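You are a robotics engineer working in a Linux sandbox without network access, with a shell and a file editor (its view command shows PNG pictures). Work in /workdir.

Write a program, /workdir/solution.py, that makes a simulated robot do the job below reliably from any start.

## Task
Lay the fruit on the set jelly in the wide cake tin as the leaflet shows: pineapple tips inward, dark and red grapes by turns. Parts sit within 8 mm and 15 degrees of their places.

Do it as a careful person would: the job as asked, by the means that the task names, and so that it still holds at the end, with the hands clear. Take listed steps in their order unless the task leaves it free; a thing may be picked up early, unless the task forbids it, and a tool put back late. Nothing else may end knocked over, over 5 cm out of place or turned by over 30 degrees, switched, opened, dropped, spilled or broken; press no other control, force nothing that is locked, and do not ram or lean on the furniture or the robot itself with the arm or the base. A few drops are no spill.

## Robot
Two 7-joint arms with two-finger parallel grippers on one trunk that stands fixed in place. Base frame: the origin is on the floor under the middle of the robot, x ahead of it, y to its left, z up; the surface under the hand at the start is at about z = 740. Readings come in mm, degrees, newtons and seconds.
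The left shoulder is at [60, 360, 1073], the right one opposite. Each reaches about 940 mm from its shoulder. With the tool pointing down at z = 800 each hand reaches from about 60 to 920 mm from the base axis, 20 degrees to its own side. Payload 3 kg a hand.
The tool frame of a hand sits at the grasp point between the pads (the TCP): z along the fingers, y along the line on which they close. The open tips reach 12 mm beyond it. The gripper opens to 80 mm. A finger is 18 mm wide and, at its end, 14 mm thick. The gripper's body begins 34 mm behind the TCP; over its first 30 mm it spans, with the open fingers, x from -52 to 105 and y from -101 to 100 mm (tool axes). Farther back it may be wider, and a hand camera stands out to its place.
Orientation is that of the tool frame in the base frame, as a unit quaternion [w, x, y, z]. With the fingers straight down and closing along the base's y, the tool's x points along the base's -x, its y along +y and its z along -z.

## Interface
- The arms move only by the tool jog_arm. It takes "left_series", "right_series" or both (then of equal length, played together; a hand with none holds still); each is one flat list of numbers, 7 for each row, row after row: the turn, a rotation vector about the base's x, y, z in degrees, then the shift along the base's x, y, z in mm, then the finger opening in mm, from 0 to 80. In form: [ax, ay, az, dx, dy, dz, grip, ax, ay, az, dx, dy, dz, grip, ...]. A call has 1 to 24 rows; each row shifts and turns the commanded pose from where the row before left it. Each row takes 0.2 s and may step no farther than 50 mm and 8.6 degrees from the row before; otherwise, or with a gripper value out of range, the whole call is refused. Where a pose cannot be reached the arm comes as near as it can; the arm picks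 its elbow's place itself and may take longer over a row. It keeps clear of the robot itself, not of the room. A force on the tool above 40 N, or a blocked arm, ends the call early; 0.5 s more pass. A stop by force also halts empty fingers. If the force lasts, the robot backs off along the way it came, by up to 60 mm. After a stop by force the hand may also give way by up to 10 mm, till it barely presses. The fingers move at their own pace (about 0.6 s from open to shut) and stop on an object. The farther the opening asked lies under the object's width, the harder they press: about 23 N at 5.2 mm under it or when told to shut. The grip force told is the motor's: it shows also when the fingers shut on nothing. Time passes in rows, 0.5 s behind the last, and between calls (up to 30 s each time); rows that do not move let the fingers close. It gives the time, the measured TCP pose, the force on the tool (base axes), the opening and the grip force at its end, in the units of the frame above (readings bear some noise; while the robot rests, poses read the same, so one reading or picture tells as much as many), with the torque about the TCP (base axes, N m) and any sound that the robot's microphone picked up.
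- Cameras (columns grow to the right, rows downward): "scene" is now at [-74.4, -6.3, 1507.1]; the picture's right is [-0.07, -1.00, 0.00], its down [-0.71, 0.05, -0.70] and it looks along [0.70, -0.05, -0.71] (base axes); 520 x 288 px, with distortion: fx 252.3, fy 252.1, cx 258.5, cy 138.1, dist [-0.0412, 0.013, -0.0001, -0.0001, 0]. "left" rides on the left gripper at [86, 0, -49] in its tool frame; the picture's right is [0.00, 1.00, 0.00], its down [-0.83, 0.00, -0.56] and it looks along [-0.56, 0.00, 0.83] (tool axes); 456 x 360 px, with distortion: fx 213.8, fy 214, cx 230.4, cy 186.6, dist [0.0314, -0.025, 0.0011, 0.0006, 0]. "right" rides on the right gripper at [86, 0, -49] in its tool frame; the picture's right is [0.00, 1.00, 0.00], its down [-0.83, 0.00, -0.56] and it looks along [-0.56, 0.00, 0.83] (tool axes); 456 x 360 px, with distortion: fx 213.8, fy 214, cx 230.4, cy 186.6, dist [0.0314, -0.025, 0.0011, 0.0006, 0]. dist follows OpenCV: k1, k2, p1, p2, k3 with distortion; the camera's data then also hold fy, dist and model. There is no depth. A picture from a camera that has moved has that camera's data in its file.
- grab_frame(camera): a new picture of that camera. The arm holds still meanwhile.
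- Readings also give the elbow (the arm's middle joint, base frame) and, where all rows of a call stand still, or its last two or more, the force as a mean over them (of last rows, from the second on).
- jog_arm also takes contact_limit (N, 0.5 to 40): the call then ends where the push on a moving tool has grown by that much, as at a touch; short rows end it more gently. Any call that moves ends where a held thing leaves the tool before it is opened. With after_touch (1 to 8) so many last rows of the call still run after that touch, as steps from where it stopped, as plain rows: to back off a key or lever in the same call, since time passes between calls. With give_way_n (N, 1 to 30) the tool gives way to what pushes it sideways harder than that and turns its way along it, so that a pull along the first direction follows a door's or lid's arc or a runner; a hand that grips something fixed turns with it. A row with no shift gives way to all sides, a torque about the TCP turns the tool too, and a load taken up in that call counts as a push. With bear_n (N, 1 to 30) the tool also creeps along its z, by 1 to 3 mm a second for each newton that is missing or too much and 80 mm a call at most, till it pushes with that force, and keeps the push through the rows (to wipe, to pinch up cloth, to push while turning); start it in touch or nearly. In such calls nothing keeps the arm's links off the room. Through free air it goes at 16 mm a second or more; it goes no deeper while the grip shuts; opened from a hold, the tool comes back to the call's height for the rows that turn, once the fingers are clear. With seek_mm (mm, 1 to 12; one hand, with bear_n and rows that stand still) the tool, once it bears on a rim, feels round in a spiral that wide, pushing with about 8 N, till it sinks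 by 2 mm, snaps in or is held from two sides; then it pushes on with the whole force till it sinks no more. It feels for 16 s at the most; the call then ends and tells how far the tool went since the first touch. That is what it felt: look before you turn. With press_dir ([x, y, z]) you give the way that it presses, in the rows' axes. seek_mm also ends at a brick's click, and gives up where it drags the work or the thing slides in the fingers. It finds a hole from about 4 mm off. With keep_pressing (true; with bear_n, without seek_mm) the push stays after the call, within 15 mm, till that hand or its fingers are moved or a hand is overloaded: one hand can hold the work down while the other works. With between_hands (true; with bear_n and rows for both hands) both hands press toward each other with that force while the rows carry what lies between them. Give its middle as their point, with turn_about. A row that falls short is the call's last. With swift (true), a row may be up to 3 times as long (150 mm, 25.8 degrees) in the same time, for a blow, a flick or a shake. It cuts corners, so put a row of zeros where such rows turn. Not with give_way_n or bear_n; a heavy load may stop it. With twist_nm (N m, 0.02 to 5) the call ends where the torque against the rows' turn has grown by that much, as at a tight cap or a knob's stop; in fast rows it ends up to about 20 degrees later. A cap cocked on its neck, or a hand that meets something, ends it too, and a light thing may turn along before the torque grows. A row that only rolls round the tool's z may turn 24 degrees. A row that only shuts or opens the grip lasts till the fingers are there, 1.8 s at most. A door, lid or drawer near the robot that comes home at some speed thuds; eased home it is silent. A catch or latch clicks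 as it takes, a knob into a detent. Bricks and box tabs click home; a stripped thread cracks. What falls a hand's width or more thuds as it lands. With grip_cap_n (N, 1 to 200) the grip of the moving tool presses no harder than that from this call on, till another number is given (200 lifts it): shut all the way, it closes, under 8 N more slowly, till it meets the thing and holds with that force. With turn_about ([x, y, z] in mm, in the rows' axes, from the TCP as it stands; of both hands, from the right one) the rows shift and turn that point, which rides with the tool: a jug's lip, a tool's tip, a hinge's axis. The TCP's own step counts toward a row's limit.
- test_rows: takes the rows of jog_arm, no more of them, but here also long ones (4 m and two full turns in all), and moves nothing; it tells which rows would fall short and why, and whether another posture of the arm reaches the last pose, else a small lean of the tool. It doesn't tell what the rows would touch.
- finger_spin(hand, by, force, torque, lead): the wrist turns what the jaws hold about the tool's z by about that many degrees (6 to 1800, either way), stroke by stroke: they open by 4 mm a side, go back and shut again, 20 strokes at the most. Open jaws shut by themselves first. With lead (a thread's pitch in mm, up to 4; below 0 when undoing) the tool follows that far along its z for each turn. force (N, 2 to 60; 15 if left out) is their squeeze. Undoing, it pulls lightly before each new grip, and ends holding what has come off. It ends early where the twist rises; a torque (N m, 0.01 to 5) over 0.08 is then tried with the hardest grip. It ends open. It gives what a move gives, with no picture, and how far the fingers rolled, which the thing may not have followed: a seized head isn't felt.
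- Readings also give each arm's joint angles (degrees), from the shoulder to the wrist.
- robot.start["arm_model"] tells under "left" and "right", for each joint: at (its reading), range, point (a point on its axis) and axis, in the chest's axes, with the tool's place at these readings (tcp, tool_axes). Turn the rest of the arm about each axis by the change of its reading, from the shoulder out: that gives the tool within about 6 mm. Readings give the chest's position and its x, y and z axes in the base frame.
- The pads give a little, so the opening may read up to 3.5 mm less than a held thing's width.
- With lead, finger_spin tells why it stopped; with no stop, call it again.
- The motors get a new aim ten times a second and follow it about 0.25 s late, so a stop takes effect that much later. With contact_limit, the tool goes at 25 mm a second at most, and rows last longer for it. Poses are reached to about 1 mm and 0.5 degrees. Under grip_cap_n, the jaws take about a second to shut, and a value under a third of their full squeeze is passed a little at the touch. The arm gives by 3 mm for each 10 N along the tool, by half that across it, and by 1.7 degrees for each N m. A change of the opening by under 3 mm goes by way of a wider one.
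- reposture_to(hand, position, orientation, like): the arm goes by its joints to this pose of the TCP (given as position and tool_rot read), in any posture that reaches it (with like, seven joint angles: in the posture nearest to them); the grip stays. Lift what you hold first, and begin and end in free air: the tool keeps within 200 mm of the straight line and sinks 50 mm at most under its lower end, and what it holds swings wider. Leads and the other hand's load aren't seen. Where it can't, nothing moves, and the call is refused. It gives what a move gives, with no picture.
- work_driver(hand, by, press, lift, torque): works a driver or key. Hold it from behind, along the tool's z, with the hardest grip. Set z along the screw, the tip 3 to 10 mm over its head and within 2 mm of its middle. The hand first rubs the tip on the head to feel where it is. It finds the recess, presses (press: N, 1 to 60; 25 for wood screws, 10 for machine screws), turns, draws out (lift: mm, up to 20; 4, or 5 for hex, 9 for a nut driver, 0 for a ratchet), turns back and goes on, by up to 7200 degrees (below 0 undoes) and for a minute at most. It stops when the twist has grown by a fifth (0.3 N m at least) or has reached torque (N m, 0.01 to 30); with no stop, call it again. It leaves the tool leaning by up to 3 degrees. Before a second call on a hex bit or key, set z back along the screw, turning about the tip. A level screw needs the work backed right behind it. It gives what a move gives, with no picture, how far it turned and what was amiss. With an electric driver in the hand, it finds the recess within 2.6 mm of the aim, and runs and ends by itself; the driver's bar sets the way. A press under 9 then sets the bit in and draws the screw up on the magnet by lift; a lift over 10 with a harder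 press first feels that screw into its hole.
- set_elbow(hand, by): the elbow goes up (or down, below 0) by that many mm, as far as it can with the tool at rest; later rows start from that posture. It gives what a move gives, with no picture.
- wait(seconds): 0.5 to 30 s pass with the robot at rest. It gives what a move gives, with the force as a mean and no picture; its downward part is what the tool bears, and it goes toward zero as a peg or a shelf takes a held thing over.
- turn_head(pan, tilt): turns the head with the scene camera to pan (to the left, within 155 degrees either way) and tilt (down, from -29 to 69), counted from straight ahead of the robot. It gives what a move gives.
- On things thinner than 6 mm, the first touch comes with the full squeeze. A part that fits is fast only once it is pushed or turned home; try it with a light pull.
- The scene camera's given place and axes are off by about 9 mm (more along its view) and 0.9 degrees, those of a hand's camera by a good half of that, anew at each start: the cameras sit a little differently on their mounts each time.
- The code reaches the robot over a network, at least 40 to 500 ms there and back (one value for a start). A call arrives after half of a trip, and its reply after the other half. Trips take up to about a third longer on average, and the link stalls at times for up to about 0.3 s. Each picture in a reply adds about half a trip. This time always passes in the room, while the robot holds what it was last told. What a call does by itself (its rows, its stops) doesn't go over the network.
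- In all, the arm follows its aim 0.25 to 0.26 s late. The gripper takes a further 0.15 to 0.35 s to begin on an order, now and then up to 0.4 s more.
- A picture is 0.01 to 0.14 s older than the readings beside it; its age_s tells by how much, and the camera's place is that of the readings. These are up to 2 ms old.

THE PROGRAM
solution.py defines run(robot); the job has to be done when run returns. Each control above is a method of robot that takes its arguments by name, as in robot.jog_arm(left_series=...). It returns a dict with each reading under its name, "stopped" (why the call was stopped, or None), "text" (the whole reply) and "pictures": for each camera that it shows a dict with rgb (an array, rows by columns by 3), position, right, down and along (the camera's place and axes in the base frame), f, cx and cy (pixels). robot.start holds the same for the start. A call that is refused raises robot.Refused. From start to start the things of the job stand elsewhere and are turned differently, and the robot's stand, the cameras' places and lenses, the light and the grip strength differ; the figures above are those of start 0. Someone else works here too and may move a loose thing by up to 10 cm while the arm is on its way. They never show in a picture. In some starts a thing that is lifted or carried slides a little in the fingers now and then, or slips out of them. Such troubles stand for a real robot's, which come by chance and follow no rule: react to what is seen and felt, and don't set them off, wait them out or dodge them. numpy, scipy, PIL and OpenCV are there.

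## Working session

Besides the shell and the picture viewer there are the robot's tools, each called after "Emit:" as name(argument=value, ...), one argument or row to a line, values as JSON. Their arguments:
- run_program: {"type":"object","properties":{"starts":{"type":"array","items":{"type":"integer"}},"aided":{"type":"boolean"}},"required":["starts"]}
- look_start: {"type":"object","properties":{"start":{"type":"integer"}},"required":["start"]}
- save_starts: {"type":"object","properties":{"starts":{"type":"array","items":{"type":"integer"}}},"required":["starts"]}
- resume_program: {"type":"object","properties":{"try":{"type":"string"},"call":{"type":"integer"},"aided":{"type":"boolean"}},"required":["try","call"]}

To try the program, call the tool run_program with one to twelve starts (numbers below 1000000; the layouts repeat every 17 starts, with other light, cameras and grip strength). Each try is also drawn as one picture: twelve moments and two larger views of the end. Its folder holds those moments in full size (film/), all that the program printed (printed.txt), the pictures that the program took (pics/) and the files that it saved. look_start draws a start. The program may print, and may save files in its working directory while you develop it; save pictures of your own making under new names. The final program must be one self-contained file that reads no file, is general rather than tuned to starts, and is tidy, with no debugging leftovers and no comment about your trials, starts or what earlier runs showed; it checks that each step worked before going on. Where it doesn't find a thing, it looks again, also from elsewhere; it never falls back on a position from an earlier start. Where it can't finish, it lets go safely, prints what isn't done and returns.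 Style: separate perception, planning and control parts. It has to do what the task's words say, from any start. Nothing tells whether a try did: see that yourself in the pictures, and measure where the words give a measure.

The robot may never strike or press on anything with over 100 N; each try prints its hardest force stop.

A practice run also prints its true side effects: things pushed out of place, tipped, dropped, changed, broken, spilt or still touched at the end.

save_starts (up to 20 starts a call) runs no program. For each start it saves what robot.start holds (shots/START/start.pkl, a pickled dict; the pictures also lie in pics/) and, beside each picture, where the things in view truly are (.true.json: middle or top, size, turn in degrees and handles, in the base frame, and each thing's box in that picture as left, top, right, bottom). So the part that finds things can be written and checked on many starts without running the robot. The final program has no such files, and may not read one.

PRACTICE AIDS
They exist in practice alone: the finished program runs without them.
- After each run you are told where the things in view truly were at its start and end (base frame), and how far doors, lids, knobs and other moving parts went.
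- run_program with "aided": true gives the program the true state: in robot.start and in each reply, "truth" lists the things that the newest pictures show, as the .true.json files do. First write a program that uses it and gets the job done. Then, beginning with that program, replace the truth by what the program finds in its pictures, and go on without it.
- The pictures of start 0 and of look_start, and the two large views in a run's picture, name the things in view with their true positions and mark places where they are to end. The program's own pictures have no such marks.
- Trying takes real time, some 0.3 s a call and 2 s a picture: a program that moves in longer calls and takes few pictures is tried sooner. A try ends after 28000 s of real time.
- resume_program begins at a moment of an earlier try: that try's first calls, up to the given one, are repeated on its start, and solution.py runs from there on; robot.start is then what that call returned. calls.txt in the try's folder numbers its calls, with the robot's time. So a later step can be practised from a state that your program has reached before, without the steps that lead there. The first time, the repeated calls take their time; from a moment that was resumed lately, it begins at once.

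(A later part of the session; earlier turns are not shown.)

```bash
cd /workdir && cat src/e_job.py
```

```text
# =============================================================================
# The job
# =============================================================================

SURVEY_HEIGHT = 290.0                     # of the TCP over the table
SURVEY_SPOTS = {"left": ((450, 580), (450, 250), (690, 250), (690, 580)),
                "right": ((450, -380), (450, -50), (690, -50), (690, -380))}
PARKED = {"left": Pose(np.array([350.0, 450.0, 1000.0])), "right": Pose(np.array([350.0, -450.0, 1000.0]))}
STUDY_DISTANCE, STUDY_RADIUS, INSPECTION_DISTANCE = 175.0, 70.0, 205.0
MOST_ACTIONS, MOST_STOPOVERS_IN_A_ROW = 130, 4


class CannotFinish(Exception):
    """The job cannot go on."""


class Job:
    def __init__(self, robot):
        self.arms = {side: Arm(robot, side) for side in SIDES}
        self.arm = self.arms["left"]      # the one at work; the other is parked
        self.layout = Layout()
        self.last_views = []
        self.failed_grips = []
        self.stopovers_in_a_row = 0
        self.inspected_with = None        # the kinds that were still to lay at the last inspection

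    # ---- Getting about ------------------------------------------------------------

    def use(self, side):
        """Change to the arm of that side, with the other one out of its way."""
        if side != self.arm.side:
            self.park()
            self.arm = self.arms[side]

    def park(self):
        self.arm.rise(self.layout.table + CARRY_HEIGHT)
        self.travel(PARKED[self.arm.side])
        if self.arm.shoulder_twist > 20:
            self.arm.unwind()

    def travel(self, goal, opening=None):
        arm = self.arm
        way = route(self.layout, arm.side, arm.pose, goal)
        if way is None:
            raise Interrupted(f"there is no clear way for the {arm.side} hand")
        if arm.pose.steps_to(goal, 2.5, 2.0) > 1 or opening not in (None, arm.opening):
            arm.follow(way, opening)

    def can_visit(self, *stops):
        poses = visit(self.layout, self.arm.side, self.arm.pose, stops)
        return poses is not None and self.arm.can_follow(poses)

    def look_from(self, poses):
        """A picture from the first of these poses that the hand can get to, or None."""
        arm = self.arm
        arm.rise(self.layout.table + CARRY_HEIGHT)
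        for pose in islice(poses, 12):
            way = route(self.layout, arm.side, arm.pose, pose)
            if way and arm.can_follow(way):
                arm.follow(way, None if arm.load else FULL_OPENING)
                return arm.look()
        return None

    # ---- Finding things -----------------------------------------------------------

    def sweep(self, side, yaw=0.0):
        """Pictures of one half of the table from high above."""
        self.use(side)
        views = [self.look_from([rolled(side, np.r_[spot, self.layout.table + SURVEY_HEIGHT], yaw)])
                 for spot in SURVEY_SPOTS[side]]
        return [view for view in views if view]

    def survey(self):
        """Find all things, and how each camera sits on its hand."""
        layout = self.layout
        self.use("right")
        views = {side: self.sweep(side) for side in SIDES}
        for side in SIDES:
            self.arms[side].camera.table_colour = measure_table_colour(views[side])
        self.find_footings(views)
        layout.table += np.mean([self.calibrate(side, views[side]) for side in reversed(SIDES)])
        for side in SIDES:
            calibrate(self.arms[side].camera, views[side], layout, heights_known=True)
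        self.find_footings(views)
        gather_fruit(layout, views["left"] + views["right"])
        layout.mark_work_area()

    def find_footings(self, views):
        """Find tin, leaflet and trays, adding pictures from other sides if need be."""
        for further_yaw in (90.0, -90.0, None):
            find_footings(self.layout, views["left"] + views["right"])
            if self.layout.tin and self.layout.leaflet:
                return
            for side in SIDES if further_yaw else ():
                views[side] += self.sweep(side, further_yaw)
        raise CannotFinish("the tin or the leaflet was not found")

    def calibrate(self, side, views):
        """Add close pictures to the views till they give the camera's mounting; returns the table's rise."""
        self.use(side)
        sightings = [(view, fruit) for view in views for fruit in find_fruit(view, self.layout)]
        fruit = [group[0][1] for group in group_sightings(sightings, 26.0)]
        for poses in islice(calibration_poses(self.layout, side, fruit), 3):
            close_views = [view for view in (self.look_from([pose]) for pose in poses) if view]
            rise = calibrate(self.arm.camera, views + close_views, self.layout, heights_known=False)
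            if rise is not None:
                views += close_views
                return rise
        raise CannotFinish(f"the {side} camera could not be calibrated")

    def circle(self, point, distance):
        """Pictures of a point from three sides."""
        reaches = {side: apart(point, SHOULDERS[side]) for side in SIDES}
        if not self.arm.load and reaches[self.arm.side] > EASY_REACH - 80:
            self.use(min(SIDES, key=reaches.get))
        self.last_views = views = []
        for _ in range(3):
            view = self.look_from(viewpoints(self.layout, self.arm.side, self.arm.pose.yaw, point, distance, views))
            views += [view] if view else []
        return views

    def study(self, point):
        """Settle which pieces lie round a point, and how."""
        layout = self.layout
        point = np.r_[point[:2], layout.floor_at(point) + 8]
        views = self.circle(point, STUDY_DISTANCE)
        if apart(point, layout.tin.middle) < TIN_OUTER + 30 or has_moved(views, TIN_WIRE, layout.tin, layout.table):
            self.inspected_with = None
        refit_trays(layout, views)
        review(layout, views, point, STUDY_RADIUS)

    def find_tin(self):
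        """Measure the tin from close by, wherever it has gone; returns the pictures."""
        layout = self.layout
        for _ in range(4):
            views = self.circle(np.r_[layout.tin.middle, layout.table + JELLY_HEIGHT], INSPECTION_DISTANCE)
            tin = follow_footing(views, TIN_WIRE, layout.tin, layout.table)
            is_close = tin is not None and apart(tin.middle, layout.tin.middle) < 4
            tin = tin or follow_footing(self.sweep(self.arm.side), TIN_WIRE, layout.tin, layout.table)
            if tin and not is_close:
                layout.fruit = [fruit for fruit in layout.fruit if not layout.in_tin(fruit.middle)]
            layout.tin = tin or layout.tin
            if is_close:
                return views
        raise CannotFinish("the tin was not found again")

    def inspect_tin(self):
        """Settle where the tin stands and what lies in it."""
        layout = self.layout
        review(layout, self.find_tin(), np.r_[layout.tin.middle, layout.table + JELLY_HEIGHT], TIN_OUTER)
        layout.pattern_angle = best_pattern_angle(layout)
        self.inspected_with = list(open_counts(layout))

    def search(self, kind):
        """Follow up each patch of a missing piece's colour, in the last pictures and then all over the table."""
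        layout, tried = self.layout, []
        sweeps = (self.sweep(side, yaw) for yaw, side in product((0.0, 90.0, -90.0, 180.0), SIDES))
        for views in chain([self.last_views], sweeps):
            for spot in [spot for view in views for spot in leads(view, layout, kind)]:
                if all(apart(spot, other) > 30 for other in tried):
                    tried.append(spot)
                    self.study(spot)
                    if not layout.lacks(kind):
                        return
        raise CannotFinish(f"a {kind.name} was not found")

    # ---- Choosing a move ------------------------------------------------------------

    def choose_move(self, pieces, places, ways, sides=SIDES):
        """The best grip and release that the arm confirms it can reach, or None."""
        for least_room in (0.5, -3.0):
            hands = {side: (self.arms[side].pose.yaw, 0.5 * (side != self.arm.side)) for side in sides}
            untried = (move for move in moves(self.layout, hands, pieces, places, ways, least_room)
                       if not any(move[0].resembles(grip) for grip in self.failed_grips))
            for grip, options in islice(untried, 40):
                self.use(grip.side)
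                if self.can_visit(grip.pose):
                    release = next((option for option in options if self.can_visit(grip.pose, option.pose)), None)
                    if release:
                        return grip, release
        return None

    def move_one(self, pieces, is_due):
        """Lay one of these pieces of a kind if they are due, or else bring it to a better spot.

        If none can be got at, a piece that is in the way is put aside.
        """
        layout, kind = self.layout, pieces[0].kind
        places = sort_out(layout, kind)[0] or leaflet_places(layout, kind)
        may_stop_over = self.stopovers_in_a_row < MOST_STOPOVERS_IN_A_ROW or not is_due
        ways = [False] * is_due + [True] * may_stop_over
        move = self.choose_move(pieces, places, ways)
        if move is None:
            self.failed_grips.clear()
            neighbours = sorted(layout.besides(pieces[0]), key=lambda other: apart(other.middle, pieces[0].middle))
            ways = [True]
            move = next(filter(None, (self.choose_move([other], places, ways) for other in neighbours[:3]
                                      if apart(other.middle, pieces[0].middle) < 80)), None)
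        if move is None:
            raise CannotFinish(f"no way was found to move a {kind.name}")
        grip, release = self.approach(move[0], places, ways)
        self.stopovers_in_a_row = (self.stopovers_in_a_row + layout.lies_flat(grip.fruit)) * grip.for_stopover
        piece = self.carry(grip, release)
        for _ in range(2):
            if release.place.is_stopover or release.place.misfit(piece) <= NEAT:
                break
            touch_up = self.choose_move([piece], [release.place], [False], [self.arm.side])
            if touch_up is None:
                break
            piece = self.carry(*touch_up)

    # ---- Taking and laying a piece ----------------------------------------------------

    def approach(self, grip, places, ways):
        """Bring the hand over a piece, and settle grip and release by a close look."""
        layout, arm, fruit = self.layout, self.arm, grip.fruit
        self.travel(hover(layout, grip.pose), grip.opening)
        view = arm.look()
        if not confirm(view, layout, fruit) and not fruit.is_studied:
            raise Interrupted(f"the {fruit.kind.name} does not show as expected")
        for other in layout.besides(fruit):
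            if apart(other.middle, fruit.middle) < 90:
                confirm(view, layout, other)
        move = self.choose_move([fruit], places, ways, [arm.side])
        if move is None:
            raise Interrupted(f"no grip is left on the {fruit.kind.name}")
        return move

    def carry(self, grip, release):
        """Move a piece; returns it as it then lies."""
        was_askew = not self.layout.lies_flat(grip.fruit)
        self.take(grip)
        return self.deliver(release, was_askew)

    def take(self, grip):
        """Grip the piece and lift it."""
        layout, arm = self.layout, self.arm
        self.travel(hover(layout, grip.pose), grip.opening)
        arm.settle(hover(layout, grip.pose))
        if abs(arm.width - grip.opening) > 1.5:
            arm.set_opening(grip.opening)
        self.failed_grips.append(grip)
        if arm.lower(grip.pose, creep=4):
            if arm.pose.position[2] > grip.pose.position[2] + 2.5:
                raise Interrupted("the fingers met something on their way down")
            arm.rise(arm.pose.position[2] + 2.1)
        arm.set_opening(0.0)
        if not 0.6 < arm.width / width_in_grip(grip.held) < 1.25:
            raise Interrupted(f"the fingers did not get the {grip.held.kind.name}")
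        arm.load, layout.fruit = grip.held, layout.besides(grip.fruit)
        arm.rise(layout.table + CARRY_HEIGHT)
        self.failed_grips.pop()

    def deliver(self, release, was_askew):
        """Carry the load over its place, lay it down and see how it lies; returns the piece."""
        layout, arm, place = self.layout, self.arm, release.place
        self.travel(hover(layout, release.pose))
        if not place.is_stopover and has_moved([arm.look()], TIN_WIRE, layout.tin, layout.table):
            before = layout.tin.middle
            self.inspect_tin()
            if apart(before, layout.tin.middle) > 2:
                raise Interrupted("the tin has been moved")
            self.travel(hover(layout, release.pose))
        piece = self.set_down(release)
        layout.fruit.append(piece)
        arm.rise(layout.table + CARRY_HEIGHT)
        view = arm.look()
        if not place.is_stopover and has_moved([view], TIN_WIRE, layout.tin, layout.table):
            self.inspected_with = None
            raise Interrupted("the tin may have been moved")
        if was_askew or not confirm(view, layout, piece):
            raise Interrupted(f"it is not sure how the {piece.kind.name} lies")
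        return piece

    def set_down(self, release):
        """Lower the load till it touches, and let go."""
        layout, arm, pose, place = self.layout, self.arm, release.pose, release.place
        arm.settle(hover(layout, pose))
        leeway = 16 if place.is_stopover else 9
        if not arm.lower(pose, creep=leeway - 2, beyond=7) or arm.pose.position[2] > pose.position[2] + leeway:
            raise Interrupted(f"the {place.kind.name} did not come down on its place")
        piece = laid_flat(layout, arm.pose.to_base(arm.load))
        arm.set_opening(release.opening)
        return piece

    def put_aside(self):
        """Leave the load on a free spot, from where it can be taken anew."""
        layout, arm = self.layout, self.arm
        spots = stopovers(layout, arm.side, arm.pose.to_base(arm.load), leaflet_places(layout, arm.load.kind)[0])
        options = releases(layout, arm.side, arm.pose.yaw, arm.load, spots, layout.fruit, 0.5)
        release = next((option for option in islice(options, 20) if self.can_visit(option.pose)), None)
        if release is None:
            raise CannotFinish(f"there is no room to put the {arm.load.kind.name} down")
        self.deliver(release, was_askew=True)

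    def get_clear(self):
        """Lift the hand; fingers that are shut on anything but a load open first."""
        arm = self.arm
        if arm.opening == 0 and not arm.load:
            arm.set_opening(arm.width + 8)
        arm.rise(self.layout.table + CARRY_HEIGHT)

    # ---- The steps of the leaflet -------------------------------------------------------

    def act(self):
        """Do the next thing that the state of the table calls for; returns False when nothing is left."""
        layout = self.layout
        to_lay, lost = list(open_counts(layout)), [kind for kind in KINDS if layout.lacks(kind)]
        loose = [fruit for fruit in strays(layout) if not is_pinned(layout, fruit)]
        if self.arm.shoulder_twist > 90 and not self.arm.load:
            self.park()
        if to_lay != self.inspected_with:
            self.inspect_tin()
        elif self.arm.load:
            self.put_aside()
        elif loose:
            stray = max(loose, key=lambda fruit: fruit.top - fruit.kind.height)
            self.move_one([stray], is_due=to_lay[:1] == [stray.kind])
        elif lost:
            self.search(lost[0])
        elif to_lay:
            self.move_one(sort_out(layout, to_lay[0])[1], is_due=True)
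        else:
            return False
        return True

    def lay_fruit(self):
        trouble_spot = None
        for _ in range(MOST_ACTIONS):
            try:
                if trouble_spot is not None:
                    self.get_clear()
                    self.study(trouble_spot)
                    trouble_spot = None
                elif not self.act():
                    return
            except Interrupted as reason:
                print(f"Looking again: {reason}.")
                trouble_spot = self.arm.pose.position if trouble_spot is None else trouble_spot
        raise CannotFinish("too many tries were needed")

    def withdraw(self):
        """End with the hands empty and clear of the table."""
        with suppress(Interrupted, CannotFinish):
            self.get_clear()
            if self.arm.load:
                self.put_aside()
        with suppress(Interrupted):
            self.park()


def run(robot):
    job = Job(robot)
    try:
        job.survey()
        job.lay_fruit()
        print("The fruit lies in the tin as the leaflet shows.")
    except (CannotFinish, Interrupted, robot.Refused) as reason:
        left_over = open_counts(job.layout) if job.layout.tin else NEEDED
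        print(f"Not finished: {reason}. Still to lay:", ", ".join(f"{number} x {kind.name}" for kind, number in left_over.items()))
    job.withdraw()
```

```bash
cd /workdir && sed -n 120,245p src/c_plan.py
```

```text
        best = min(spare, key=place.misfit, default=None)
        if best is not None and place.misfit(best) <= PASSABLE:
            spare.remove(best)
        else:
            open_places.append(place)
    return open_places, spare


def open_counts(layout):
    """For each kind that is not all in place, in the leaflet's order, how many places are open."""
    return {kind: number for kind in KINDS if (number := len(sort_out(layout, kind)[0]))}


def strays(layout):
    """The pieces that lie askew, or in the tin but on no place."""
    return [fruit for kind in KINDS for fruit in sort_out(layout, kind)[1]
            if layout.in_tin(fruit.middle) or not layout.lies_flat(fruit)]


def is_pinned(layout, fruit):
    """Whether another piece lies on this one."""
    for other in layout.besides(fruit):
        is_raised = other.tilt > 1 or other.foot > layout.floor_at(other.middle) + 5
        if is_raised and other.middle[2] > fruit.middle[2] + 2:
            shadow = np.vstack([other.points, other.middle]) * (1, 1, 0) + fruit.foot * Z_AXIS
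            if Layout().distance(shadow, [fruit]).min() < -2:
                return True
    return False


def best_pattern_angle(layout):
    """How the pattern lies in the tin: as before, unless the tin has been turned with fruit in it."""
    def open_at(angle):
        return sum(open_counts(replace(layout, pattern_angle=angle)).values())

    angles = layout.pattern_angle + np.arange(-60, 60, 1.0)
    numbers = np.array([open_at(angle) for angle in angles])
    if numbers.min() > open_at(layout.pattern_angle) - 2:
        return layout.pattern_angle
    best = angles[numbers == numbers.min()]
    offsets = (best - best[0] + 60) % 120 - 60
    return float(best[0] + np.median(offsets[np.abs(offsets) < 15]))


# ---- Reach and room -------------------------------------------------------------

def azimuth(side, position):
    return float(bearing(position - SHOULDERS[side]))


def shoulder_from_wrist(side, pose):
    """The shoulder's place in the tool's axes, from the wrist's height on the tool's axis."""
    return (SHOULDERS[side] - pose.position) @ pose.axes + WRIST_BACK * Z_AXIS


def rolled(side, position, yaw, lean=0.0, bank=0.0):
    """That pose, with its yaw taken the way round in which the wrist can roll."""
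    pose = Pose(np.asarray(position, float), yaw, lean, bank)
    roll = ROLL_MIDDLE[side] + wrap(bearing(shoulder_from_wrist(side, pose)) - ROLL_MIDDLE[side])
    rough_yaw = azimuth(side, pose.position) + roll
    return replace(pose, yaw=float(rough_yaw + wrap(yaw - rough_yaw)))


def arm_slack(side, pose):
    """The least that the arm has to spare in this pose, of length, wrist bend and wrist roll."""
    shoulder = shoulder_from_wrist(side, pose)
    out, above = np.hypot(*shoulder[:2]) - WRIST_ASIDE, -shoulder[2]
    span = np.hypot(above, out)
    at_wrist = np.arccos(min(1.0, (FOREARM ** 2 + span ** 2 - UPPER_ARM ** 2) / (2 * FOREARM * span)))
    bend = 90 - np.degrees(np.arctan2(above, out) + at_wrist) - FOREARM_KINK
    rough_roll = pose.yaw - azimuth(side, pose.position)
    roll = rough_roll + wrap(bearing(shoulder) - rough_roll)
    return min(LONGEST_SPAN - span, 2 * (bend - LEAST_BEND), 1.5 * (ROLL_PLAY - abs(roll - ROLL_MIDDLE[side])))


def lattice(xs, ys, zs, spacing):
    """Points that fill a box."""
    return box_corners(*(np.linspace(low, high, int(np.ceil(abs(high - low) / spacing)) + 1)
                         for low, high in (xs, ys, zs)))


def hand_body():
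    """Points on the hand without its fingers: body, side box, camera, flange and wrist."""
    ring = heading(np.arange(0, 360, 20))
    return np.vstack([
        lattice((-21, 21), (-102, 102), (-33, -33), 11), lattice((-21, 21), (-102, 102), (-60, -108), 24),
        lattice((-53, -30), (-16, 16), (-43, -80), 12), lattice((77, 108), (-13, 13), (-46, -82), 12),
        np.linspace((25, 0, -85), (80, 0, -62), 6), lattice((-30, 30), (44, 94), (-110, -150), 20),
        *[np.c_[ring * radius, np.full(len(ring), z)] for radius, z in ((46, -103), (46, -140), (56, -190), (56, -250))]])


HAND_BODY = hand_body()


@lru_cache(maxsize=None)
def hand_points(width, opening):
    """Points on the hand and on the space that its fingers sweep between two openings."""
    finger = np.vstack([
        lattice((-half_width, half_width), (width / 2 + inner, opening / 2 + outer), (z, z), 4.6)
        for half_width, inner, outer, z in ((FINGER_HALF_WIDTH, 0, PAD_THICKNESS, FINGER_TIP),
                                            (FINGER_HALF_WIDTH, 0, PAD_THICKNESS, 4),
                                            (FINGER_HALF_WIDTH, 0, PAD_THICKNESS, -5),
                                            (10, 14, 20.5, -13.5), (10.5, 18, 26, -22))])
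    return np.vstack([HAND_BODY, finger, finger * (1, -1, 1)])


def room(layout, poses, points, fruit=()):
    """How far the points of the tool frame stay from the things around, in all of these poses."""
    placed = np.vstack([points @ pose.axes.T + pose.position for pose in poses])
    return float(layout.distance(placed, [piece for piece in fruit if apart(piece.middle, poses[0].position) < 140]).min())


def shortfall(value, ample):
    return max(0.0, 1 - value / ample) ** 2


def width_in_grip(held):
    return round(float(np.ptp(held.points[:, 1])))


def cheapest_first(entries):
    """A lazy best-first search.  An entry is a cost with a result, or with a function that
    gives further entries, none of them cheaper."""
    order = count()
    heap = [(cost, next(order), item) for cost, item in entries]
    heapq.heapify(heap)
```

```bash
cd /workdir && sed -n 1,330p src/b_percept.py
```

```text
# =============================================================================
# Perception
# =============================================================================

COLOUR_THRESHOLD = {"green": 0.13, "yellow": 0.2, "red": 0.25, "dark": 0.3}
HIDING_COLOURS = {"green": ("yellow", "red", "dark"), "yellow": ("green", "red", "dark"),
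                  "red": (), "dark": ()}
FAINT_EDGE = 0.04                           # change of log brightness per pixel
LEAST_WIRE_SUPPORT, LEAST_SIDE_SUPPORT = 0.16, 0.25
EDGE_INSET = {"green": 0.7, "yellow": 0.7, "red": 0.3, "dark": 0.3}     # pixels
EDGE_INSET_SPREAD = 0.3
FAINT_FIT, FAIR_FIT, GOOD_FIT, SURE_FIT = 0.3, 0.45, 0.55, 0.75     # shares of an outline that are borne out


@dataclass
class Camera:
    """What has been learnt of a hand camera: its mounting error and the table's colour in it."""
    shift: np.ndarray = field(default_factory=lambda: np.zeros(3))
    twist: np.ndarray = field(default_factory=lambda: np.zeros(3))
    table_colour: np.ndarray = None
    calibrated: bool = False


class View:
    """A picture of a hand camera, with the pose and opening of that hand and a load to overlook."""

    def __init__(self, picture, camera, tool_position, tool_axes, opening, load=None):
        self.camera, self.opening, self.load = camera, opening, load
        self.tool_position, self.tool_axes = tool_position, tool_axes
        self.log_rgb = np.log(cv2.GaussianBlur(picture["rgb"].astype(np.float32), (0, 0), 0.7) + 6)
        self.size = self.log_rgb.shape[:2]
        self.told_position = np.array(picture["position"], float)
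        self.told_axes = np.array([picture[name] for name in ("right", "down", "along")], float)
        self.focal = np.array([picture["f"], picture.get("fy", picture["f"])])
        self.centre = np.array([picture["cx"], picture["cy"]])
        self.distortion = np.array(picture.get("dist", np.zeros(5)), float)
        self.remount()

    def remount(self):
        """Take over the camera's present calibration."""
        self.position = self.told_position + self.camera.shift @ self.told_axes
        self.axes = Rotation.from_rotvec(self.camera.twist, degrees=True).as_matrix() @ self.told_axes
        self._colours, self._clear, self._edges = None, None, {}

    def project(self, points):
        """Pixels of points; those behind the camera land far outside the picture."""
        local = (points - self.position) @ self.axes.T
        flat = local[..., :2] / np.maximum(local[..., 2:], 1.0)
        x, y = np.clip(flat[..., 0], -1.5, 1.5), np.clip(flat[..., 1], -1.5, 1.5)
        k1, k2, p1, p2, k3 = self.distortion
        r2 = np.minimum(x * x + y * y, 2.3)
        flat = flat * (1 + r2 * (k1 + r2 * (k2 + r2 * k3)))[..., None]
        flat += np.stack([2 * p1 * x * y + p2 * (r2 + 2 * x * x),
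                          p1 * (r2 + 2 * y * y) + 2 * p2 * x * y], axis=-1)
        return np.where(local[..., 2:] > 1.0, flat * self.focal + self.centre, -9999.0)

    def on_level(self, pixels, z):
        """The points at height z that these pixels show."""
        matrix = np.array([[self.focal[0], 0, self.centre[0]], [0, self.focal[1], self.centre[1]], [0, 0, 1]])
        flat = cv2.undistortPoints(np.array(pixels, float).reshape(-1, 1, 2), matrix, self.distortion)[:, 0]
        rays = np.c_[flat, np.ones(len(flat))] @ self.axes
        return self.position + rays * ((z - self.position[2]) / np.minimum(rays[:, 2:], -1e-3))

    def pixels_per_mm(self, point):
        return self.focal[0] / max((point - self.position) @ self.axes[2], 1.0)

    def hull_mask(self, points, grow=0):
        """The pixels that a convex body covers."""
        mask = np.zeros(self.size, np.uint8)
        hull = cv2.convexHull(np.clip(self.project(points), -2000, 2000).round().astype(np.int32))
        cv2.fillConvexPoly(mask, hull, 1)
        if grow:
            cv2.polylines(mask, [hull], True, 1, 2 * grow + 1)
        return mask > 0

    @property
    def clear(self):
        """1 where the picture shows the room, 0 where the own hand is in the way."""
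        if self._clear is None:
            hidden = np.zeros(self.size, bool)
            for part in hand_parts_in_view(self.opening):
                hidden |= self.hull_mask(part @ self.tool_axes.T + self.tool_position,
                                         2 if self.camera.calibrated else 18)
            if self.load is not None:
                hidden |= self.hull_mask(self.load.points @ self.tool_axes.T + self.tool_position, 14)
            hidden[[0, -1], :] = hidden[:, [0, -1]] = True
            self._clear = (~hidden).astype(np.float32)
        return self._clear

    @property
    def colours(self):
        """How strongly each pixel has each fruit's colour; table, trays and tin give about 0."""
        if self._colours is None:
            red, green, blue = np.moveaxis(self.log_rgb - self.camera.table_colour, 2, 0)
            warm, rich, bright = red - green, (red + green) / 2 - blue, (red + green + blue) / 3
            purple = cv2.GaussianBlur(np.minimum(warm - 0.6 * rich, 0.1 - rich), (0, 0), 0.7)
            purple = cv2.dilate(purple, cv2.getStructuringElement(cv2.MORPH_ELLIPSE, (7, 7)))
            strengths = {
                "green": np.minimum(0.6 * rich - warm, -2.2 * warm - 0.22 * rich),
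                "yellow": np.minimum.reduce([rich, 4 * warm + 0.7 * rich + 0.1, 1.6 * rich - 3 * warm + 0.1]),
                "red": np.minimum(warm, 1.4 * warm - 0.8 * rich),
                "dark": np.minimum((purple - 0.04) / 0.2, (-bright - 0.35) / 0.8),
            }
            self._colours = {name: np.clip(value, 0, 1.2).astype(np.float32)
                             for name, value in strengths.items()}
        return self._colours

    @cached_property
    def _dimness(self):
        return -np.exp(self.log_rgb[..., 1] - self.camera.table_colour[1])

    def contrast(self, colour):
        """The layer that falls most sharply at the outline of a fruit of that colour."""
        if colour in ("red", "dark"):
            return self._dimness
        return self.colours[colour]

    def edges(self, blur):
        """For each pixel the cosine and sine of twice its edge's slant, times that edge's
        distinctness, and as a third layer whether the pixel is clear."""
        if blur not in self._edges:
            across, down = (cv2.Sobel(self.log_rgb, cv2.CV_32F, *order, scale=1 / 8) for order in ((1, 0), (0, 1)))
            power = (across * across + down * down).sum(axis=2)
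            weight = self.clear / (np.sqrt(power + 1e-9) * (np.sqrt(power) + FAINT_EDGE))
            slants = np.dstack([(down * down - across * across).sum(axis=2) * weight,
                                -2 * (across * down).sum(axis=2) * weight])
            if blur <= 1:   # a close fit heeds lines only, not soft shading
                slants -= 0.8 * cv2.GaussianBlur(slants, (0, 0), 5.5)
            self._edges[blur] = cv2.GaussianBlur(np.dstack([slants, self.clear]), (0, 0), blur)
        return self._edges[blur]

    def shows(self, points):
        """The share of these points that lie in the clear part of the picture."""
        return float(sample(self.clear, self.project(points)[None]).mean())


def sample(image, pixels):
    """The image's values at a grid of pixels; 0 outside it."""
    return cv2.remap(image, np.clip(pixels, -9999, 9999).astype(np.float32), None, cv2.INTER_LINEAR)


def box_corners(xs, ys, zs):
    return np.array(list(product(xs, ys, zs)), float)


def hand_parts_in_view(opening):
    """The convex parts of a hand that its own camera sees, in the tool frame."""
    parts = [box_corners((-20, 20), (-101, 101), (-34, -42))]
    for side in (-1, 1):
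        def slab(half_width, inner, outer, z):
            return box_corners((-half_width, half_width), side * (opening / 2 + np.array([inner, outer])), (z,))
        pad_root = slab(FINGER_HALF_WIDTH, 0, PAD_THICKNESS, -6)
        parts.append(np.vstack([slab(FINGER_HALF_WIDTH, 0, PAD_THICKNESS, FINGER_TIP), pad_root]))
        parts.append(np.vstack([slab(FINGER_HALF_WIDTH, 6, PAD_THICKNESS, -5),
                                slab(10.5, 9, 26, -22), slab(10.5, 0, 26, -36)]))
    return parts


def measure_table_colour(views):
    """The commonest colour in the middle of pictures taken from high over the table."""
    pixels = np.vstack([view.log_rgb[view.size[0] // 6:view.size[0] * 3 // 5:3, ::3].reshape(-1, 3)
                        for view in views])
    tint = pixels - pixels.mean(axis=1, keepdims=True)
    usual = np.median(tint, axis=0)
    for width in (0.1, 0.06, 0.04):
        alike = np.linalg.norm(tint - usual, axis=1) < width
        if alike.any():
            usual = np.median(tint[alike], axis=0)
    return (usual + np.median(pixels.mean(axis=1))).astype(np.float32)


# ---- Tin, trays and leaflet ---------------------------------------------------

@dataclass
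class Wireframe:
    """Points on a thing's edges, the edges' directions, and the sides they are seen from."""
    points: np.ndarray
    tangents: np.ndarray
    facing: np.ndarray

    @classmethod
    def of(cls, *loops):
        """From closed loops, each with the side it is seen from: 1 outside, -1 inside, 0 any."""
        tangents = [np.roll(loop, -1, axis=0) - loop for loop, _ in loops]
        return cls(np.vstack([loop + step / 2 for (loop, _), step in zip(loops, tangents)]),
                   np.vstack([step / np.linalg.norm(step, axis=1, keepdims=True) for step in tangents]),
                   np.vstack([side * np.cross(step, Z_AXIS) for (_, side), step in zip(loops, tangents)]))

    def __getitem__(self, part):
        return Wireframe(self.points[part], self.tangents[part], self.facing[part])

    def placed(self, footing, table):
        return self.points @ turn(Z_AXIS, footing.yaw).T + np.r_[footing.middle, table]


def circle(radius, z):
    return np.c_[radius * heading(np.arange(0, 360, 4)), np.full(90, z)]


def polygon(corners, per_side):
    ends = np.roll(corners, -1, axis=0)
    return np.vstack([np.linspace(start, end, per_side, endpoint=False) for start, end in zip(corners, ends)])


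def rectangle(half, z):
    return polygon(np.array([(x * half[0], y * half[1], z) for x, y in ((1, 1), (-1, 1), (-1, -1), (1, -1))]), 30)


def leaflet_frame(left, right, low, high, per_side):
    """A frame on the leaflet's face, in shares of its half width and of its height."""
    return polygon(np.array([(-LEAFLET_HALF[0] + 1.5 + up * (LEAFLET_HALF[0] + LEAFLET_RIDGE), side * LEAFLET_HALF[1],
                              up * LEAFLET_HEIGHT)
                             for side, up in ((left, low), (right, low), (right, high), (left, high))]), per_side)


TIN_WIRE = Wireframe.of((circle(TIN_OUTER, TIN_HEIGHT), 0), (circle(TIN_INNER, TIN_HEIGHT), 0),
                        (circle(JELLY_RADIUS, JELLY_HEIGHT), -1))
TRAY_WIRE = Wireframe.of((rectangle(TRAY_HALF - 1, TRAY_HEIGHT - 2), 0))
LEAFLET_WIRE = Wireframe.of((leaflet_frame(-1, 1, 0, 1, 40), 0),
                            *[(leaflet_frame(left, left + 0.48, 0.025, 0.467, 8), 0) for left in (-0.96, -0.48, 0, 0.48)])


def wire_support(views, wire, middles, yaw, table, blur):
    """For each place on the table, how well the pictures' edges follow the wireframe there."""
    axes = turn(Z_AXIS, yaw)
    points = (wire.points @ axes.T + np.c_[middles, np.full(len(middles), table)][:, None]).astype(np.float32)
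    agreement, seen = np.zeros((2, *points.shape[:2]))
    for view in views:
        pixels = view.project(points)
        right, down = np.moveaxis(view.project(points + wire.tangents @ axes.T) - pixels, -1, 0)
        cosine, sine, clear = np.moveaxis(sample(view.edges(blur), pixels), -1, 0)
        faces = ((view.position - points) * (wire.facing @ axes.T)).sum(axis=-1) >= 0
        agreement += faces * (cosine * (right ** 2 - down ** 2) + sine * 2 * right * down) / (right ** 2 + down ** 2 + 1e-9)
        seen += faces * clear
    counted = np.minimum(seen, 1)
    return (agreement / np.maximum(seen, 1)).sum(axis=1) / np.maximum(counted.sum(axis=1), 0.25 * len(wire.points))


def grid(middle, half, step):
    xs, ys = (centre + step * np.arange(-(reach // step), reach // step + 1)
              for centre, reach in zip(middle, np.broadcast_to(half, 2)))
    return np.array(list(product(xs, ys)))


def fit_wire(views, wire, footing, table, may_turn=True):
    """Improve a footing that is right to about 15 mm."""
    for step, blur in ((4.0, 2.0), (2.0, 1.0), (1.0, 0.7), (0.3, 0.7)):
        middles = grid(footing.middle, 4.01 * step, step)
        yaws = footing.yaw + step * 0.4 * (np.arange(-3, 4) if may_turn else np.zeros(1))
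        support = np.array([wire_support(views, wire, middles, yaw, table, blur) for yaw in yaws])
        best_yaw, best_middle = np.unravel_index(support.argmax(), support.shape)
        footing = Footing(middles[best_middle], float(yaws[best_yaw]), float(support.max()))
    return footing


def search_wire(views, wire, middle, half, yaws, table, number):
    """The best footings of a thing within a region, the best first."""
    middles = grid(middle, half, 10.0)
    coarse = np.array([wire_support(views, wire[::3], middles, yaw, table, 3.0) for yaw in yaws])
    found = []
    for _ in range(number):
        best_yaw, best_middle = np.unravel_index(coarse.argmax(), coarse.shape)
        found.append(fit_wire(views, wire, Footing(middles[best_middle], yaws[best_yaw]), table, wire is not TIN_WIRE))
        coarse[:, np.linalg.norm(middles - middles[best_middle], axis=1) < 35] = -1
    return sorted(found, key=lambda footing: -footing.support)


def find_footings(layout, views):
    """Search the pictures for the tin, the leaflet behind it and the trays; roughly, before calibration."""
    def search(wire, middle, half, number):
        found = search_wire(views, wire, middle, half, (0.0,), layout.table, number)
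        return [footing for footing in found if footing.support > strictness * LEAST_WIRE_SUPPORT]

    strictness = 1.0 if all(view.camera.calibrated for view in views) else 0.5
    layout.tin = next(iter(search(TIN_WIRE, (620, 0), (300, 600), 2)), None)
    if layout.tin is None:
        return
    behind_tin = layout.tin.middle + (TIN_OUTER + LEAFLET_HALF[0] + 110, 0)
    layout.leaflet = next(iter(search(LEAFLET_WIRE, behind_tin, (120, 160), 4)), None)
    layout.trays = []
    for tray in search(TRAY_WIRE, (650, 0), (300, 750), 8):
        others = layout.trays + ([layout.tin] if layout.tin else [])
        sides = [wire_support(views, TRAY_WIRE[side], tray.middle[None], tray.yaw, layout.table, 2.0)[0]
                 for side in np.split(np.arange(len(TRAY_WIRE.points)), 4)]
        if (min(sides) > strictness * LEAST_SIDE_SUPPORT
                and all(apart(tray.middle, other.middle) > 2 * TRAY_HALF.min() - 10 for other in others)):
            layout.trays.append(tray)


def has_moved(views, wire, footing, table):
    """Whether the pictures show the place of a thing, but not the thing within about 3 mm of it."""
    if max((view.shows(wire.placed(footing, table)) for view in views), default=0.0) < 0.3:
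        return False
    middles = grid(footing.middle, 12.01, 1.0)
    support = wire_support(views, wire, middles, footing.yaw, table, 0.7)
    close = np.linalg.norm(middles - footing.middle, axis=1) < 3.1
    return bool(support[close].max() < max(LEAST_WIRE_SUPPORT, 0.85 * support.max()))


def refit_trays(layout, views):
    """Measure anew the trays that these pictures show nearly whole."""
    for index, tray in enumerate(layout.trays):
        points = TRAY_WIRE.placed(tray, layout.table)
        if (sum(sample(view.clear, view.project(points)[None]) for view in views) > 0.5).mean() > 0.7:
            fit = fit_wire(views, TRAY_WIRE, tray, layout.table)
            layout.trays[index] = fit if fit.support > LEAST_SIDE_SUPPORT else tray


def follow_footing(views, wire, footing, table):
    """The footing of a thing that may have been shifted a little way, or None if it is not seen."""
    found = search_wire(views, wire, footing.middle, 130.0, (footing.yaw,), table, 2)
    found.append(fit_wire(views, wire, footing, table, wire is not TIN_WIRE))
    best = max(found, key=lambda candidate: candidate.support)
    return best if best.support > LEAST_WIRE_SUPPORT else None


# ---- Fruit ------------------------------------------------------------------

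def silhouette(view, fruit, number=48):
    """Evenly spread points of the fruit's outline: in space, in the picture, and their normals."""
    points = fruit.points
    pixels = view.project(points)
    ring = cv2.convexHull(pixels.astype(np.float32), returnPoints=False)[:, 0]
    ring = np.r_[ring, ring[0]]
    sides = np.diff(pixels[ring], axis=0)
    lengths = np.linalg.norm(sides, axis=1) + 1e-9
    along = np.r_[0, np.cumsum(lengths)]
    stations = (np.arange(number) + 0.5) / number * along[-1]
    side = np.searchsorted(along, stations) - 1
    share = ((stations - along[side]) / lengths[side])[:, None]
```

```bash
cd /workdir && sed -n 330,660p src/b_percept.py
```

```text
    share = ((stations - along[side]) / lengths[side])[:, None]
    spots = points[ring[side]] * (1 - share) + points[ring[side + 1]] * share
    normals = np.c_[sides[side, 1], -sides[side, 0]] / lengths[side, None]
    return spots, view.project(spots), normals


def find_edges(view, colour, pixels, normals, window):
    """How far along each normal the colour ends; also whether it does, and whether that is in sight."""
    steps = np.arange(-window - 2, window + 2.01, 0.5)
    probes = pixels[:, None] + normals[:, None] * steps[None, :, None]
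    profile, contrast = sample(view.colours[colour], probes), sample(view.contrast(colour), probes)
    unhidden = sample(view.clear, probes) > 0.99
    for other in HIDING_COLOURS[colour]:
        unhidden &= sample(view.colours[other], probes) < 2.2 * COLOUR_THRESHOLD[other]
    inside, outside = profile[:, :-8], profile[:, 8:]
    unhidden = unhidden[:, :-8] & unhidden[:, 4:-4] & unhidden[:, 8:]
    fall, steps = contrast[:, 3:-5] - contrast[:, 5:-3], steps[4:-4]
    is_edge = unhidden & (inside > COLOUR_THRESHOLD[colour] * 0.8) & (outside < 0.5 * inside)
    merit = np.where(is_edge, fall * np.exp(-0.5 * (steps / window) ** 2), 0)
    rows, best = np.arange(len(pixels)), merit.argmax(axis=1).clip(1, len(steps) - 2)
    before, peak, after = (fall[rows, best + shift] for shift in (-1, 0, 1))
    offsets = steps[best] + 0.5 * np.clip((after - before) / np.maximum(2 * (2 * peak - before - after), 1e-6), -1, 1)
    return offsets, merit[rows, best] > 0.01, unhidden[:, len(steps) // 2]


def fit_fruit(views, fruit, shifts, turns=(), search=6.0):
    """Move a fruit till its outline lies on the edges of its colour.

    It may shift along and turn about the given axes, each with a likely size.  Blur draws
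    the edges of a colour inward, so their common inset is fitted along with the pose.
    """
    fruit = replace(fruit)
    likely = np.array([size for _, size in (*shifts, *turns)] + [EDGE_INSET_SPREAD])
    moved = np.zeros(len(likely))
    for stage in (1.0, 0.7, 0.4, 0.2, 0.0, 0.0):
        slopes, gaps, visible = [], [], 0
        for view in views:
            spots, pixels, normals = silhouette(view, fruit)
            pixels = pixels - normals * (EDGE_INSET[fruit.kind.colour] + moved[-1])
            window = np.ceil(max(2.0, stage * search * view.pixels_per_mm(fruit.middle)))
            offsets, found, unhidden = find_edges(view, fruit.kind.colour, pixels, normals, min(window, 40))
            motions = [axis for axis, _ in shifts]
            motions += [np.cross(axis, spots - fruit.middle) * np.radians(1) for axis, _ in turns]
            here = view.project(spots)
            slope = [((view.project(spots + 0.1 * motion) - here) * normals).sum(1) * 10 for motion in motions]
            slopes.append(np.array(slope + [-np.ones(len(spots))]).T[found])
            gaps.append(offsets[found])
            visible += (unhidden | found).sum()
        slopes, gaps = np.vstack(slopes), np.concatenate(gaps)
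        if len(gaps) < 6:
            return replace(fruit, support=0.0)
        step = np.zeros(len(likely))
        for tolerance in (window, window / 2, max(window / 4, 0.7)):
            weights = 0.25 / (1 + ((gaps - slopes @ step) / tolerance) ** 2)
            step = np.linalg.solve(slopes.T @ (slopes * weights[:, None]) + np.diag(likely ** -2.0),
                                   slopes.T @ (weights * gaps) - moved / likely ** 2)
        moved += step
        fruit.middle = fruit.middle + sum(axis * size for (axis, _), size in zip(shifts, step))
        for (axis, _), size in zip(turns, step[len(shifts):]):
            fruit.axes = turn(axis, size) @ fruit.axes
    tolerance = max(1.0, 0.8 * views[0].pixels_per_mm(fruit.middle))
    agreement = np.exp(-0.5 * ((gaps - slopes @ step) / tolerance) ** 2).sum()
    fruit.support = float(agreement / max(visible, 28 * len(views)) * filling(views, fruit))
    fruit.sharpness = max(view.pixels_per_mm(fruit.middle) for view in views)
    return fruit


def filling(views, fruit):
    """1 if enough of the fruit's picture has its colour, less for a mere rim of it."""
    colour = fruit.kind.colour
    shares = []
    for view in views:
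        body = view.hull_mask(fruit.points) & (view.clear > 0)
        shares.append((view.colours[colour][body] > COLOUR_THRESHOLD[colour]).sum() / max(body.sum(), 1))
    return min(1.0, max(shares) / 0.45)


def fit_lying(views, fruit, search=6.0, any_yaw=False):
    """Fit a fruit that lies flat; its height is known once the camera's mounting is."""
    shifts = [(X_AXIS, 30.0), (Y_AXIS, 30.0)] + ([] if views[0].camera.calibrated else [(Z_AXIS, 12.0)])
    if fruit.kind.is_round:
        return fit_fruit(views, fruit, shifts, search=search)
    starts = range(0, 360, 40) if any_yaw else (0,)
    return max((fit_fruit(views, replace(fruit, axes=turn(Z_AXIS, start) @ fruit.axes), shifts,
                          [(Z_AXIS, 60.0)], search) for start in starts), key=lambda fit: fit.support)


def unexplained(view, colour, known):
    """The pixels of a colour that the known fruit do not account for."""
    mask = (view.colours[colour] > COLOUR_THRESHOLD[colour]) & (view.clear > 0)
    for fruit in known:
        if fruit.kind.colour == colour and view.shows(fruit.points) > 0:
            mask &= ~view.hull_mask(fruit.points, grow=2)
    return mask


def colour_patches(view, colour, known):
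    """Masks of the connected patches among those pixels."""
    number, labels, stats, _ = cv2.connectedComponentsWithStats(unexplained(view, colour, known).astype(np.uint8))
    return [labels == label for label in range(1, number) if stats[label, cv2.CC_STAT_AREA] >= 10]


def patch_starts(view, patch):
    """Pixels from which to fit fruit to a patch: its middle, then the middles of its two ends."""
    pixels = np.argwhere(patch)[:, ::-1].astype(float)
    middle = pixels.mean(axis=0)
    lengthwise = (pixels - middle) @ np.linalg.eigh(np.cov(pixels.T))[1][:, 1]
    return [middle, pixels[lengthwise > 0].mean(axis=0), pixels[lengthwise <= 0].mean(axis=0)]


def in_sight(view, layout, point):
    """Whether a point is near and steep enough below a camera, and not behind tin or leaflet."""
    ray = view.position - point
    length = np.linalg.norm(ray)
    if length > 560 or ray[2] < 0.42 * length:
        return False
    line = point + ray * np.arange(3, length, 2.0)[:, None] / length
    return bool(replace(layout, trays=[]).distance(line).min() > 0)


def fruit_seen_at(view, layout, pixel, kind):
    """The fruit of that kind whose middle this pixel would show, or None."""
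    for floor in (JELLY_HEIGHT + KIWI.height, JELLY_HEIGHT, TRAY_FLOOR, 0.0):
        middle = view.on_level(pixel, layout.table + floor + kind.height / 2)[0]
        if layout.floor_at(middle, kind) > layout.table + floor - 1:
            return Fruit(kind, middle) if in_sight(view, layout, middle) else None
    return None


def find_fruit(view, layout, known=(), least_support=GOOD_FIT):
    """The fruit that a picture shows lying in the layout, besides the known ones."""
    found = []
    for colour in COLOUR_THRESHOLD:
        for patch in colour_patches(view, colour, known):
            fits = []
            for (attempt, pixel), kind in product(enumerate(patch_starts(view, patch)), KINDS):
                guess = fruit_seen_at(view, layout, pixel, kind) if kind.colour == colour else None
                if guess is None:
                    continue
                fullness = patch.sum() / max(view.hull_mask(guess.points).sum(), 1)
                if (0.25 if attempt == 0 else 1.2) < fullness < 3.5:
                    fit = fit_lying([view], guess, search=0.5 * kind.radius, any_yaw=True)
                    covered = (patch & view.hull_mask(fit.points, grow=1)).sum() / patch.sum()
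                    fits.append((fit.support * np.sqrt(covered), fit))
            for _, fit in sorted(fits, key=lambda pair: -pair[0]):
                if fit.support >= least_support and not any(overlap(fit, other) for other in (*found, *known)):
                    found.append(fit)
    return found


def overlap(first, second):
    """Whether two sightings must be of the same piece."""
    return (first.kind.colour == second.kind.colour
            and apart(first.middle, second.middle) < 0.42 * (first.kind.radius + second.kind.radius) + 6
            and min(first.top, second.top) - max(first.foot, second.foot) > 6)


def confirm(view, layout, fruit):
    """Whether a picture shows a piece lying about where it is supposed to; a sharp one corrects its place."""
    if not layout.lies_flat(fruit) or view.shows(fruit.points) < 0.6 or not in_sight(view, layout, fruit.middle):
        return False
    fit = fit_lying([view], fruit, search=5.0)
    shift = apart(fit.middle, fruit.middle)
    if fit.support < GOOD_FIT or shift > 10:
        return False
    if fit.sharpness > (0.5 if shift > 4 else 1.0) * fruit.sharpness:
        fruit.middle, fruit.axes, fruit.support, fruit.sharpness = fit.middle, fit.axes, fit.support, fit.sharpness
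    return True


def gather_fruit(layout, views):
    """Fill the layout with the fruit that the pictures show best, as many as the leaflet needs."""
    found = []
    for view in views:
        for fruit in found:
            confirm(view, layout, fruit)
        found += [fruit for fruit in find_fruit(view, layout, found) if view.shows(fruit.points) > 0.85]
    for fruit in sorted(found, key=lambda fruit: -fruit.support):
        if layout.lacks(fruit.kind):
            layout.fruit.append(fruit)


def leads(view, layout, kind):
    """Spots at which a picture shows about as much unexplained colour as a piece of that kind has."""
    for patch in colour_patches(view, kind.colour, layout.fruit):
        guess = fruit_seen_at(view, layout, patch_starts(view, patch)[0], kind)
        if (guess is not None and layout.beyond_work_area(guess.middle) < 160
                and 0.2 < patch.sum() / max(view.hull_mask(guess.points).sum(), 1) < 4):
            yield guess.middle


# ---- Fruit in any posture, from several sides -----------------------------------

def postures(kind):
    """Axes that are spread over all the ways in which a piece can lie."""
    rings = ((0, 1), (35, 6), (80, 8)) + (() if kind.is_slice else ((120, 8), (160, 4)))
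    return [turn(np.r_[heading(side), 0], tilt) @ turn(Z_AXIS, spin)
            for tilt, number in rings for side in np.arange(number) * 360 / number
            for spin in ((0,) if kind.is_round else range(0, 360, 60))]


def laid_flat(layout, fruit):
    """The piece as it would lie flat at its place."""
    height = layout.floor_at(fruit.middle, fruit.kind) + fruit.kind.height / 2
    return Fruit(fruit.kind, np.r_[fruit.middle[:2], height], turn(Z_AXIS, fruit.yaw))


def fit_posture(views, layout, guess):
    """The pose near a guess that fits the pictures best: lying flat, unless another is clearly better."""
    kind, search = guess.kind, 0.5 * guess.kind.radius
    lying = fit_lying(views, laid_flat(layout, guess), search, any_yaw=True)
    shifts, turns = [(axis, 15.0) for axis in np.eye(3)], [(axis, 40.0) for axis in np.eye(3)]
    fits = [fit_fruit(views, Fruit(kind, guess.middle, axes), shifts, turns, search) for axes in postures(kind)]
    fits = [fit_fruit(views, fit, shifts, turns, 3.0) for fit in sorted(fits, key=lambda fit: -fit.support)[:4]]
    best = max((fit for fit in fits if fit.foot > layout.floor_at(fit.middle) - 4),
               key=lambda fit: fit.support, default=lying)
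    if best.support < lying.support + 0.08:
        return lying
    if kind.is_slice and best.tilt > 90:
        best.axes = best.axes * (1, -1, -1)
    flat = laid_flat(layout, best)
    if best.tilt < 11 and abs(best.middle[2] - flat.middle[2]) < 3.5:
        return fit_lying(views, flat, 3.0)
    best.middle = best.middle + Z_AXIS * max(0.0, layout.floor_at(best.middle) - best.foot)
    return best


def densest_spot(views, layout, colour, centre, radius, passed):
    """The point round a centre at which the pictures agree most on unexplained colour, or None."""
    levels = grid(centre[:2], radius, 3.0)
    levels = levels[np.linalg.norm(levels - centre[:2], axis=1) < radius]
    points = np.stack([np.c_[levels, np.full(len(levels), layout.table + z)] for z in range(6, 72, 4)])
    votes, seen = np.zeros((2, *points.shape[:2]))
    for view in views:
        mask = unexplained(view, colour, layout.fruit).astype(np.float32)
        pixels = view.project(points)
        votes += sample(cv2.GaussianBlur(mask, (0, 0), 4 * view.pixels_per_mm(centre)), pixels)
        seen += sample(view.clear, pixels)
    density = votes / np.maximum(seen, 2)
    for spot in passed:
        density[np.linalg.norm(points - spot, axis=-1) < 14] = 0
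    if density.max() < 0.4:
        return None
    peak = points[np.unravel_index(density.argmax(), density.shape)]
    return points[(density > 0.9 * density.max()) & (np.linalg.norm(points - peak, axis=-1) < 16)].mean(axis=0)


def review(layout, views, centre, radius):
    """Settle, from pictures taken from several sides, which pieces lie round a point and how."""
    def views_of(fruit):
        return [view for view in views if view.shows(fruit.points) > 0.5]

    def admit(fit, least_support):
        is_borne = fit.foot < layout.floor_at(fit.middle) + 5 or layout.distance(
            np.vstack([fit.points, fit.middle - Z_AXIS * fit.kind.height / 2]), layout.fruit).min() < 9
        if (fit.support > least_support and is_borne and apart(fit.middle, centre) < radius + 10
                and len(views_of(fit)) > 1 and not any(overlap(fit, other) for other in layout.fruit)):
            layout.fruit.append(replace(fit, is_studied=True))

    known = [fruit for fruit in layout.fruit if apart(fruit.middle, centre) < radius and len(views_of(fruit)) > 1]
    layout.fruit = [fruit for fruit in layout.fruit if fruit not in known]
    for fruit in sorted(known, key=lambda fruit: fruit.foot):
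        fit = fit_lying(views_of(fruit), laid_flat(layout, fruit), search=5.0)
        if fruit.tilt > 1 or fit.support < SURE_FIT or np.linalg.norm(fit.middle - fruit.middle) > 3:
            fit = fit_posture(views_of(fruit), layout, fruit)
        admit(fit, FAINT_FIT if np.linalg.norm(fit.middle - fruit.middle) < 4 else GOOD_FIT)
    for colour in COLOUR_THRESHOLD:
        passed = []
        while len(passed) < 10 and (spot := densest_spot(views, layout, colour, centre, radius, passed)) is not None:
            passed.append(spot)
            guesses = [Fruit(kind, spot) for kind in KINDS if kind.colour == colour]
            fits = [fit_posture(views_of(guess), layout, guess) for guess in guesses if len(views_of(guess)) > 1]
            for fit in sorted(fits, key=lambda fit: -fit.support):
                admit(fit, FAIR_FIT if layout.lacks(fit.kind) else SURE_FIT)


# ---- The cameras' mounting --------------------------------------------------------

def group_sightings(sightings, within):
    """Gather (view, fruit) pairs into one list for each piece of fruit, the best seen first."""
    groups = []
    for view, fruit in sorted(sightings, key=lambda s: -s[1].support * s[0].pixels_per_mm(s[1].middle)):
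        near = [group for group in groups if group[0][1].kind is fruit.kind
                and apart(group[0][1].middle, fruit.middle) < within and all(view is not v for v, _ in group)]
        if near:
            min(near, key=lambda group: apart(group[0][1].middle, fruit.middle)).append((view, fruit))
        else:
            groups.append([(view, fruit)])
    return groups


def calibrate(camera, views, layout, heights_known):
    """Find the camera's mounting error from fruit seen from several sides.

    Returns how far above their supposed height the fruit lie, or None if too little was seen.
    """
    if not heights_known:
        camera.shift, camera.twist, camera.calibrated = np.zeros(3), np.zeros(3), False
    for within in (10.0,) if heights_known else (40.0, 18.0, 10.0):
        for view in views:
            view.remount()
        sightings = [(view, fruit) for view in views for fruit in find_fruit(view, layout, least_support=0.65)
                     if view.shows(fruit.points) > 0.9]
        groups = [group for group in group_sightings(sightings, within) if len(group) >= 2]
        if len({id(view) for group in groups for view, _ in group}) < len(views) - 2:
            return None
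        seen = [(view, index, view.project(fruit.middle))
                for index, group in enumerate(groups) for view, fruit in group]
        by_view = [(view, [index for v, index, _ in seen if v is view], [pixel for v, _, pixel in seen if v is view])
                   for view in views]
        guesses = np.array([np.median([fruit.middle for _, fruit in group], axis=0) for group in groups])

        def misfit(values):
            camera.shift, camera.twist, places = values[:3], values[3:6], values[6:].reshape(-1, 3)
            errors = [camera.shift / 30, camera.twist / 3, (places - guesses)[:, 2] / (2 if heights_known else 30)]
            for view, indices, pixels in by_view:
                view.remount()
                if indices:
                    errors.append((view.project(places[indices]) - pixels).ravel())
            return np.concatenate(errors)

        best = least_squares(misfit, np.r_[camera.shift, camera.twist, guesses.ravel()],
                             loss="soft_l1", f_scale=0.4, max_nfev=40)
        camera.calibrated = True
        pixel_errors = misfit(best.x)[6 + len(groups):]
    if np.percentile(np.abs(pixel_errors), 80) > 1.0:
        return None
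    rises = (best.x[6:].reshape(-1, 3) - guesses)[:, 2]
    return float(np.median(np.repeat(rises, [len(group) - 1 for group in groups])))
```

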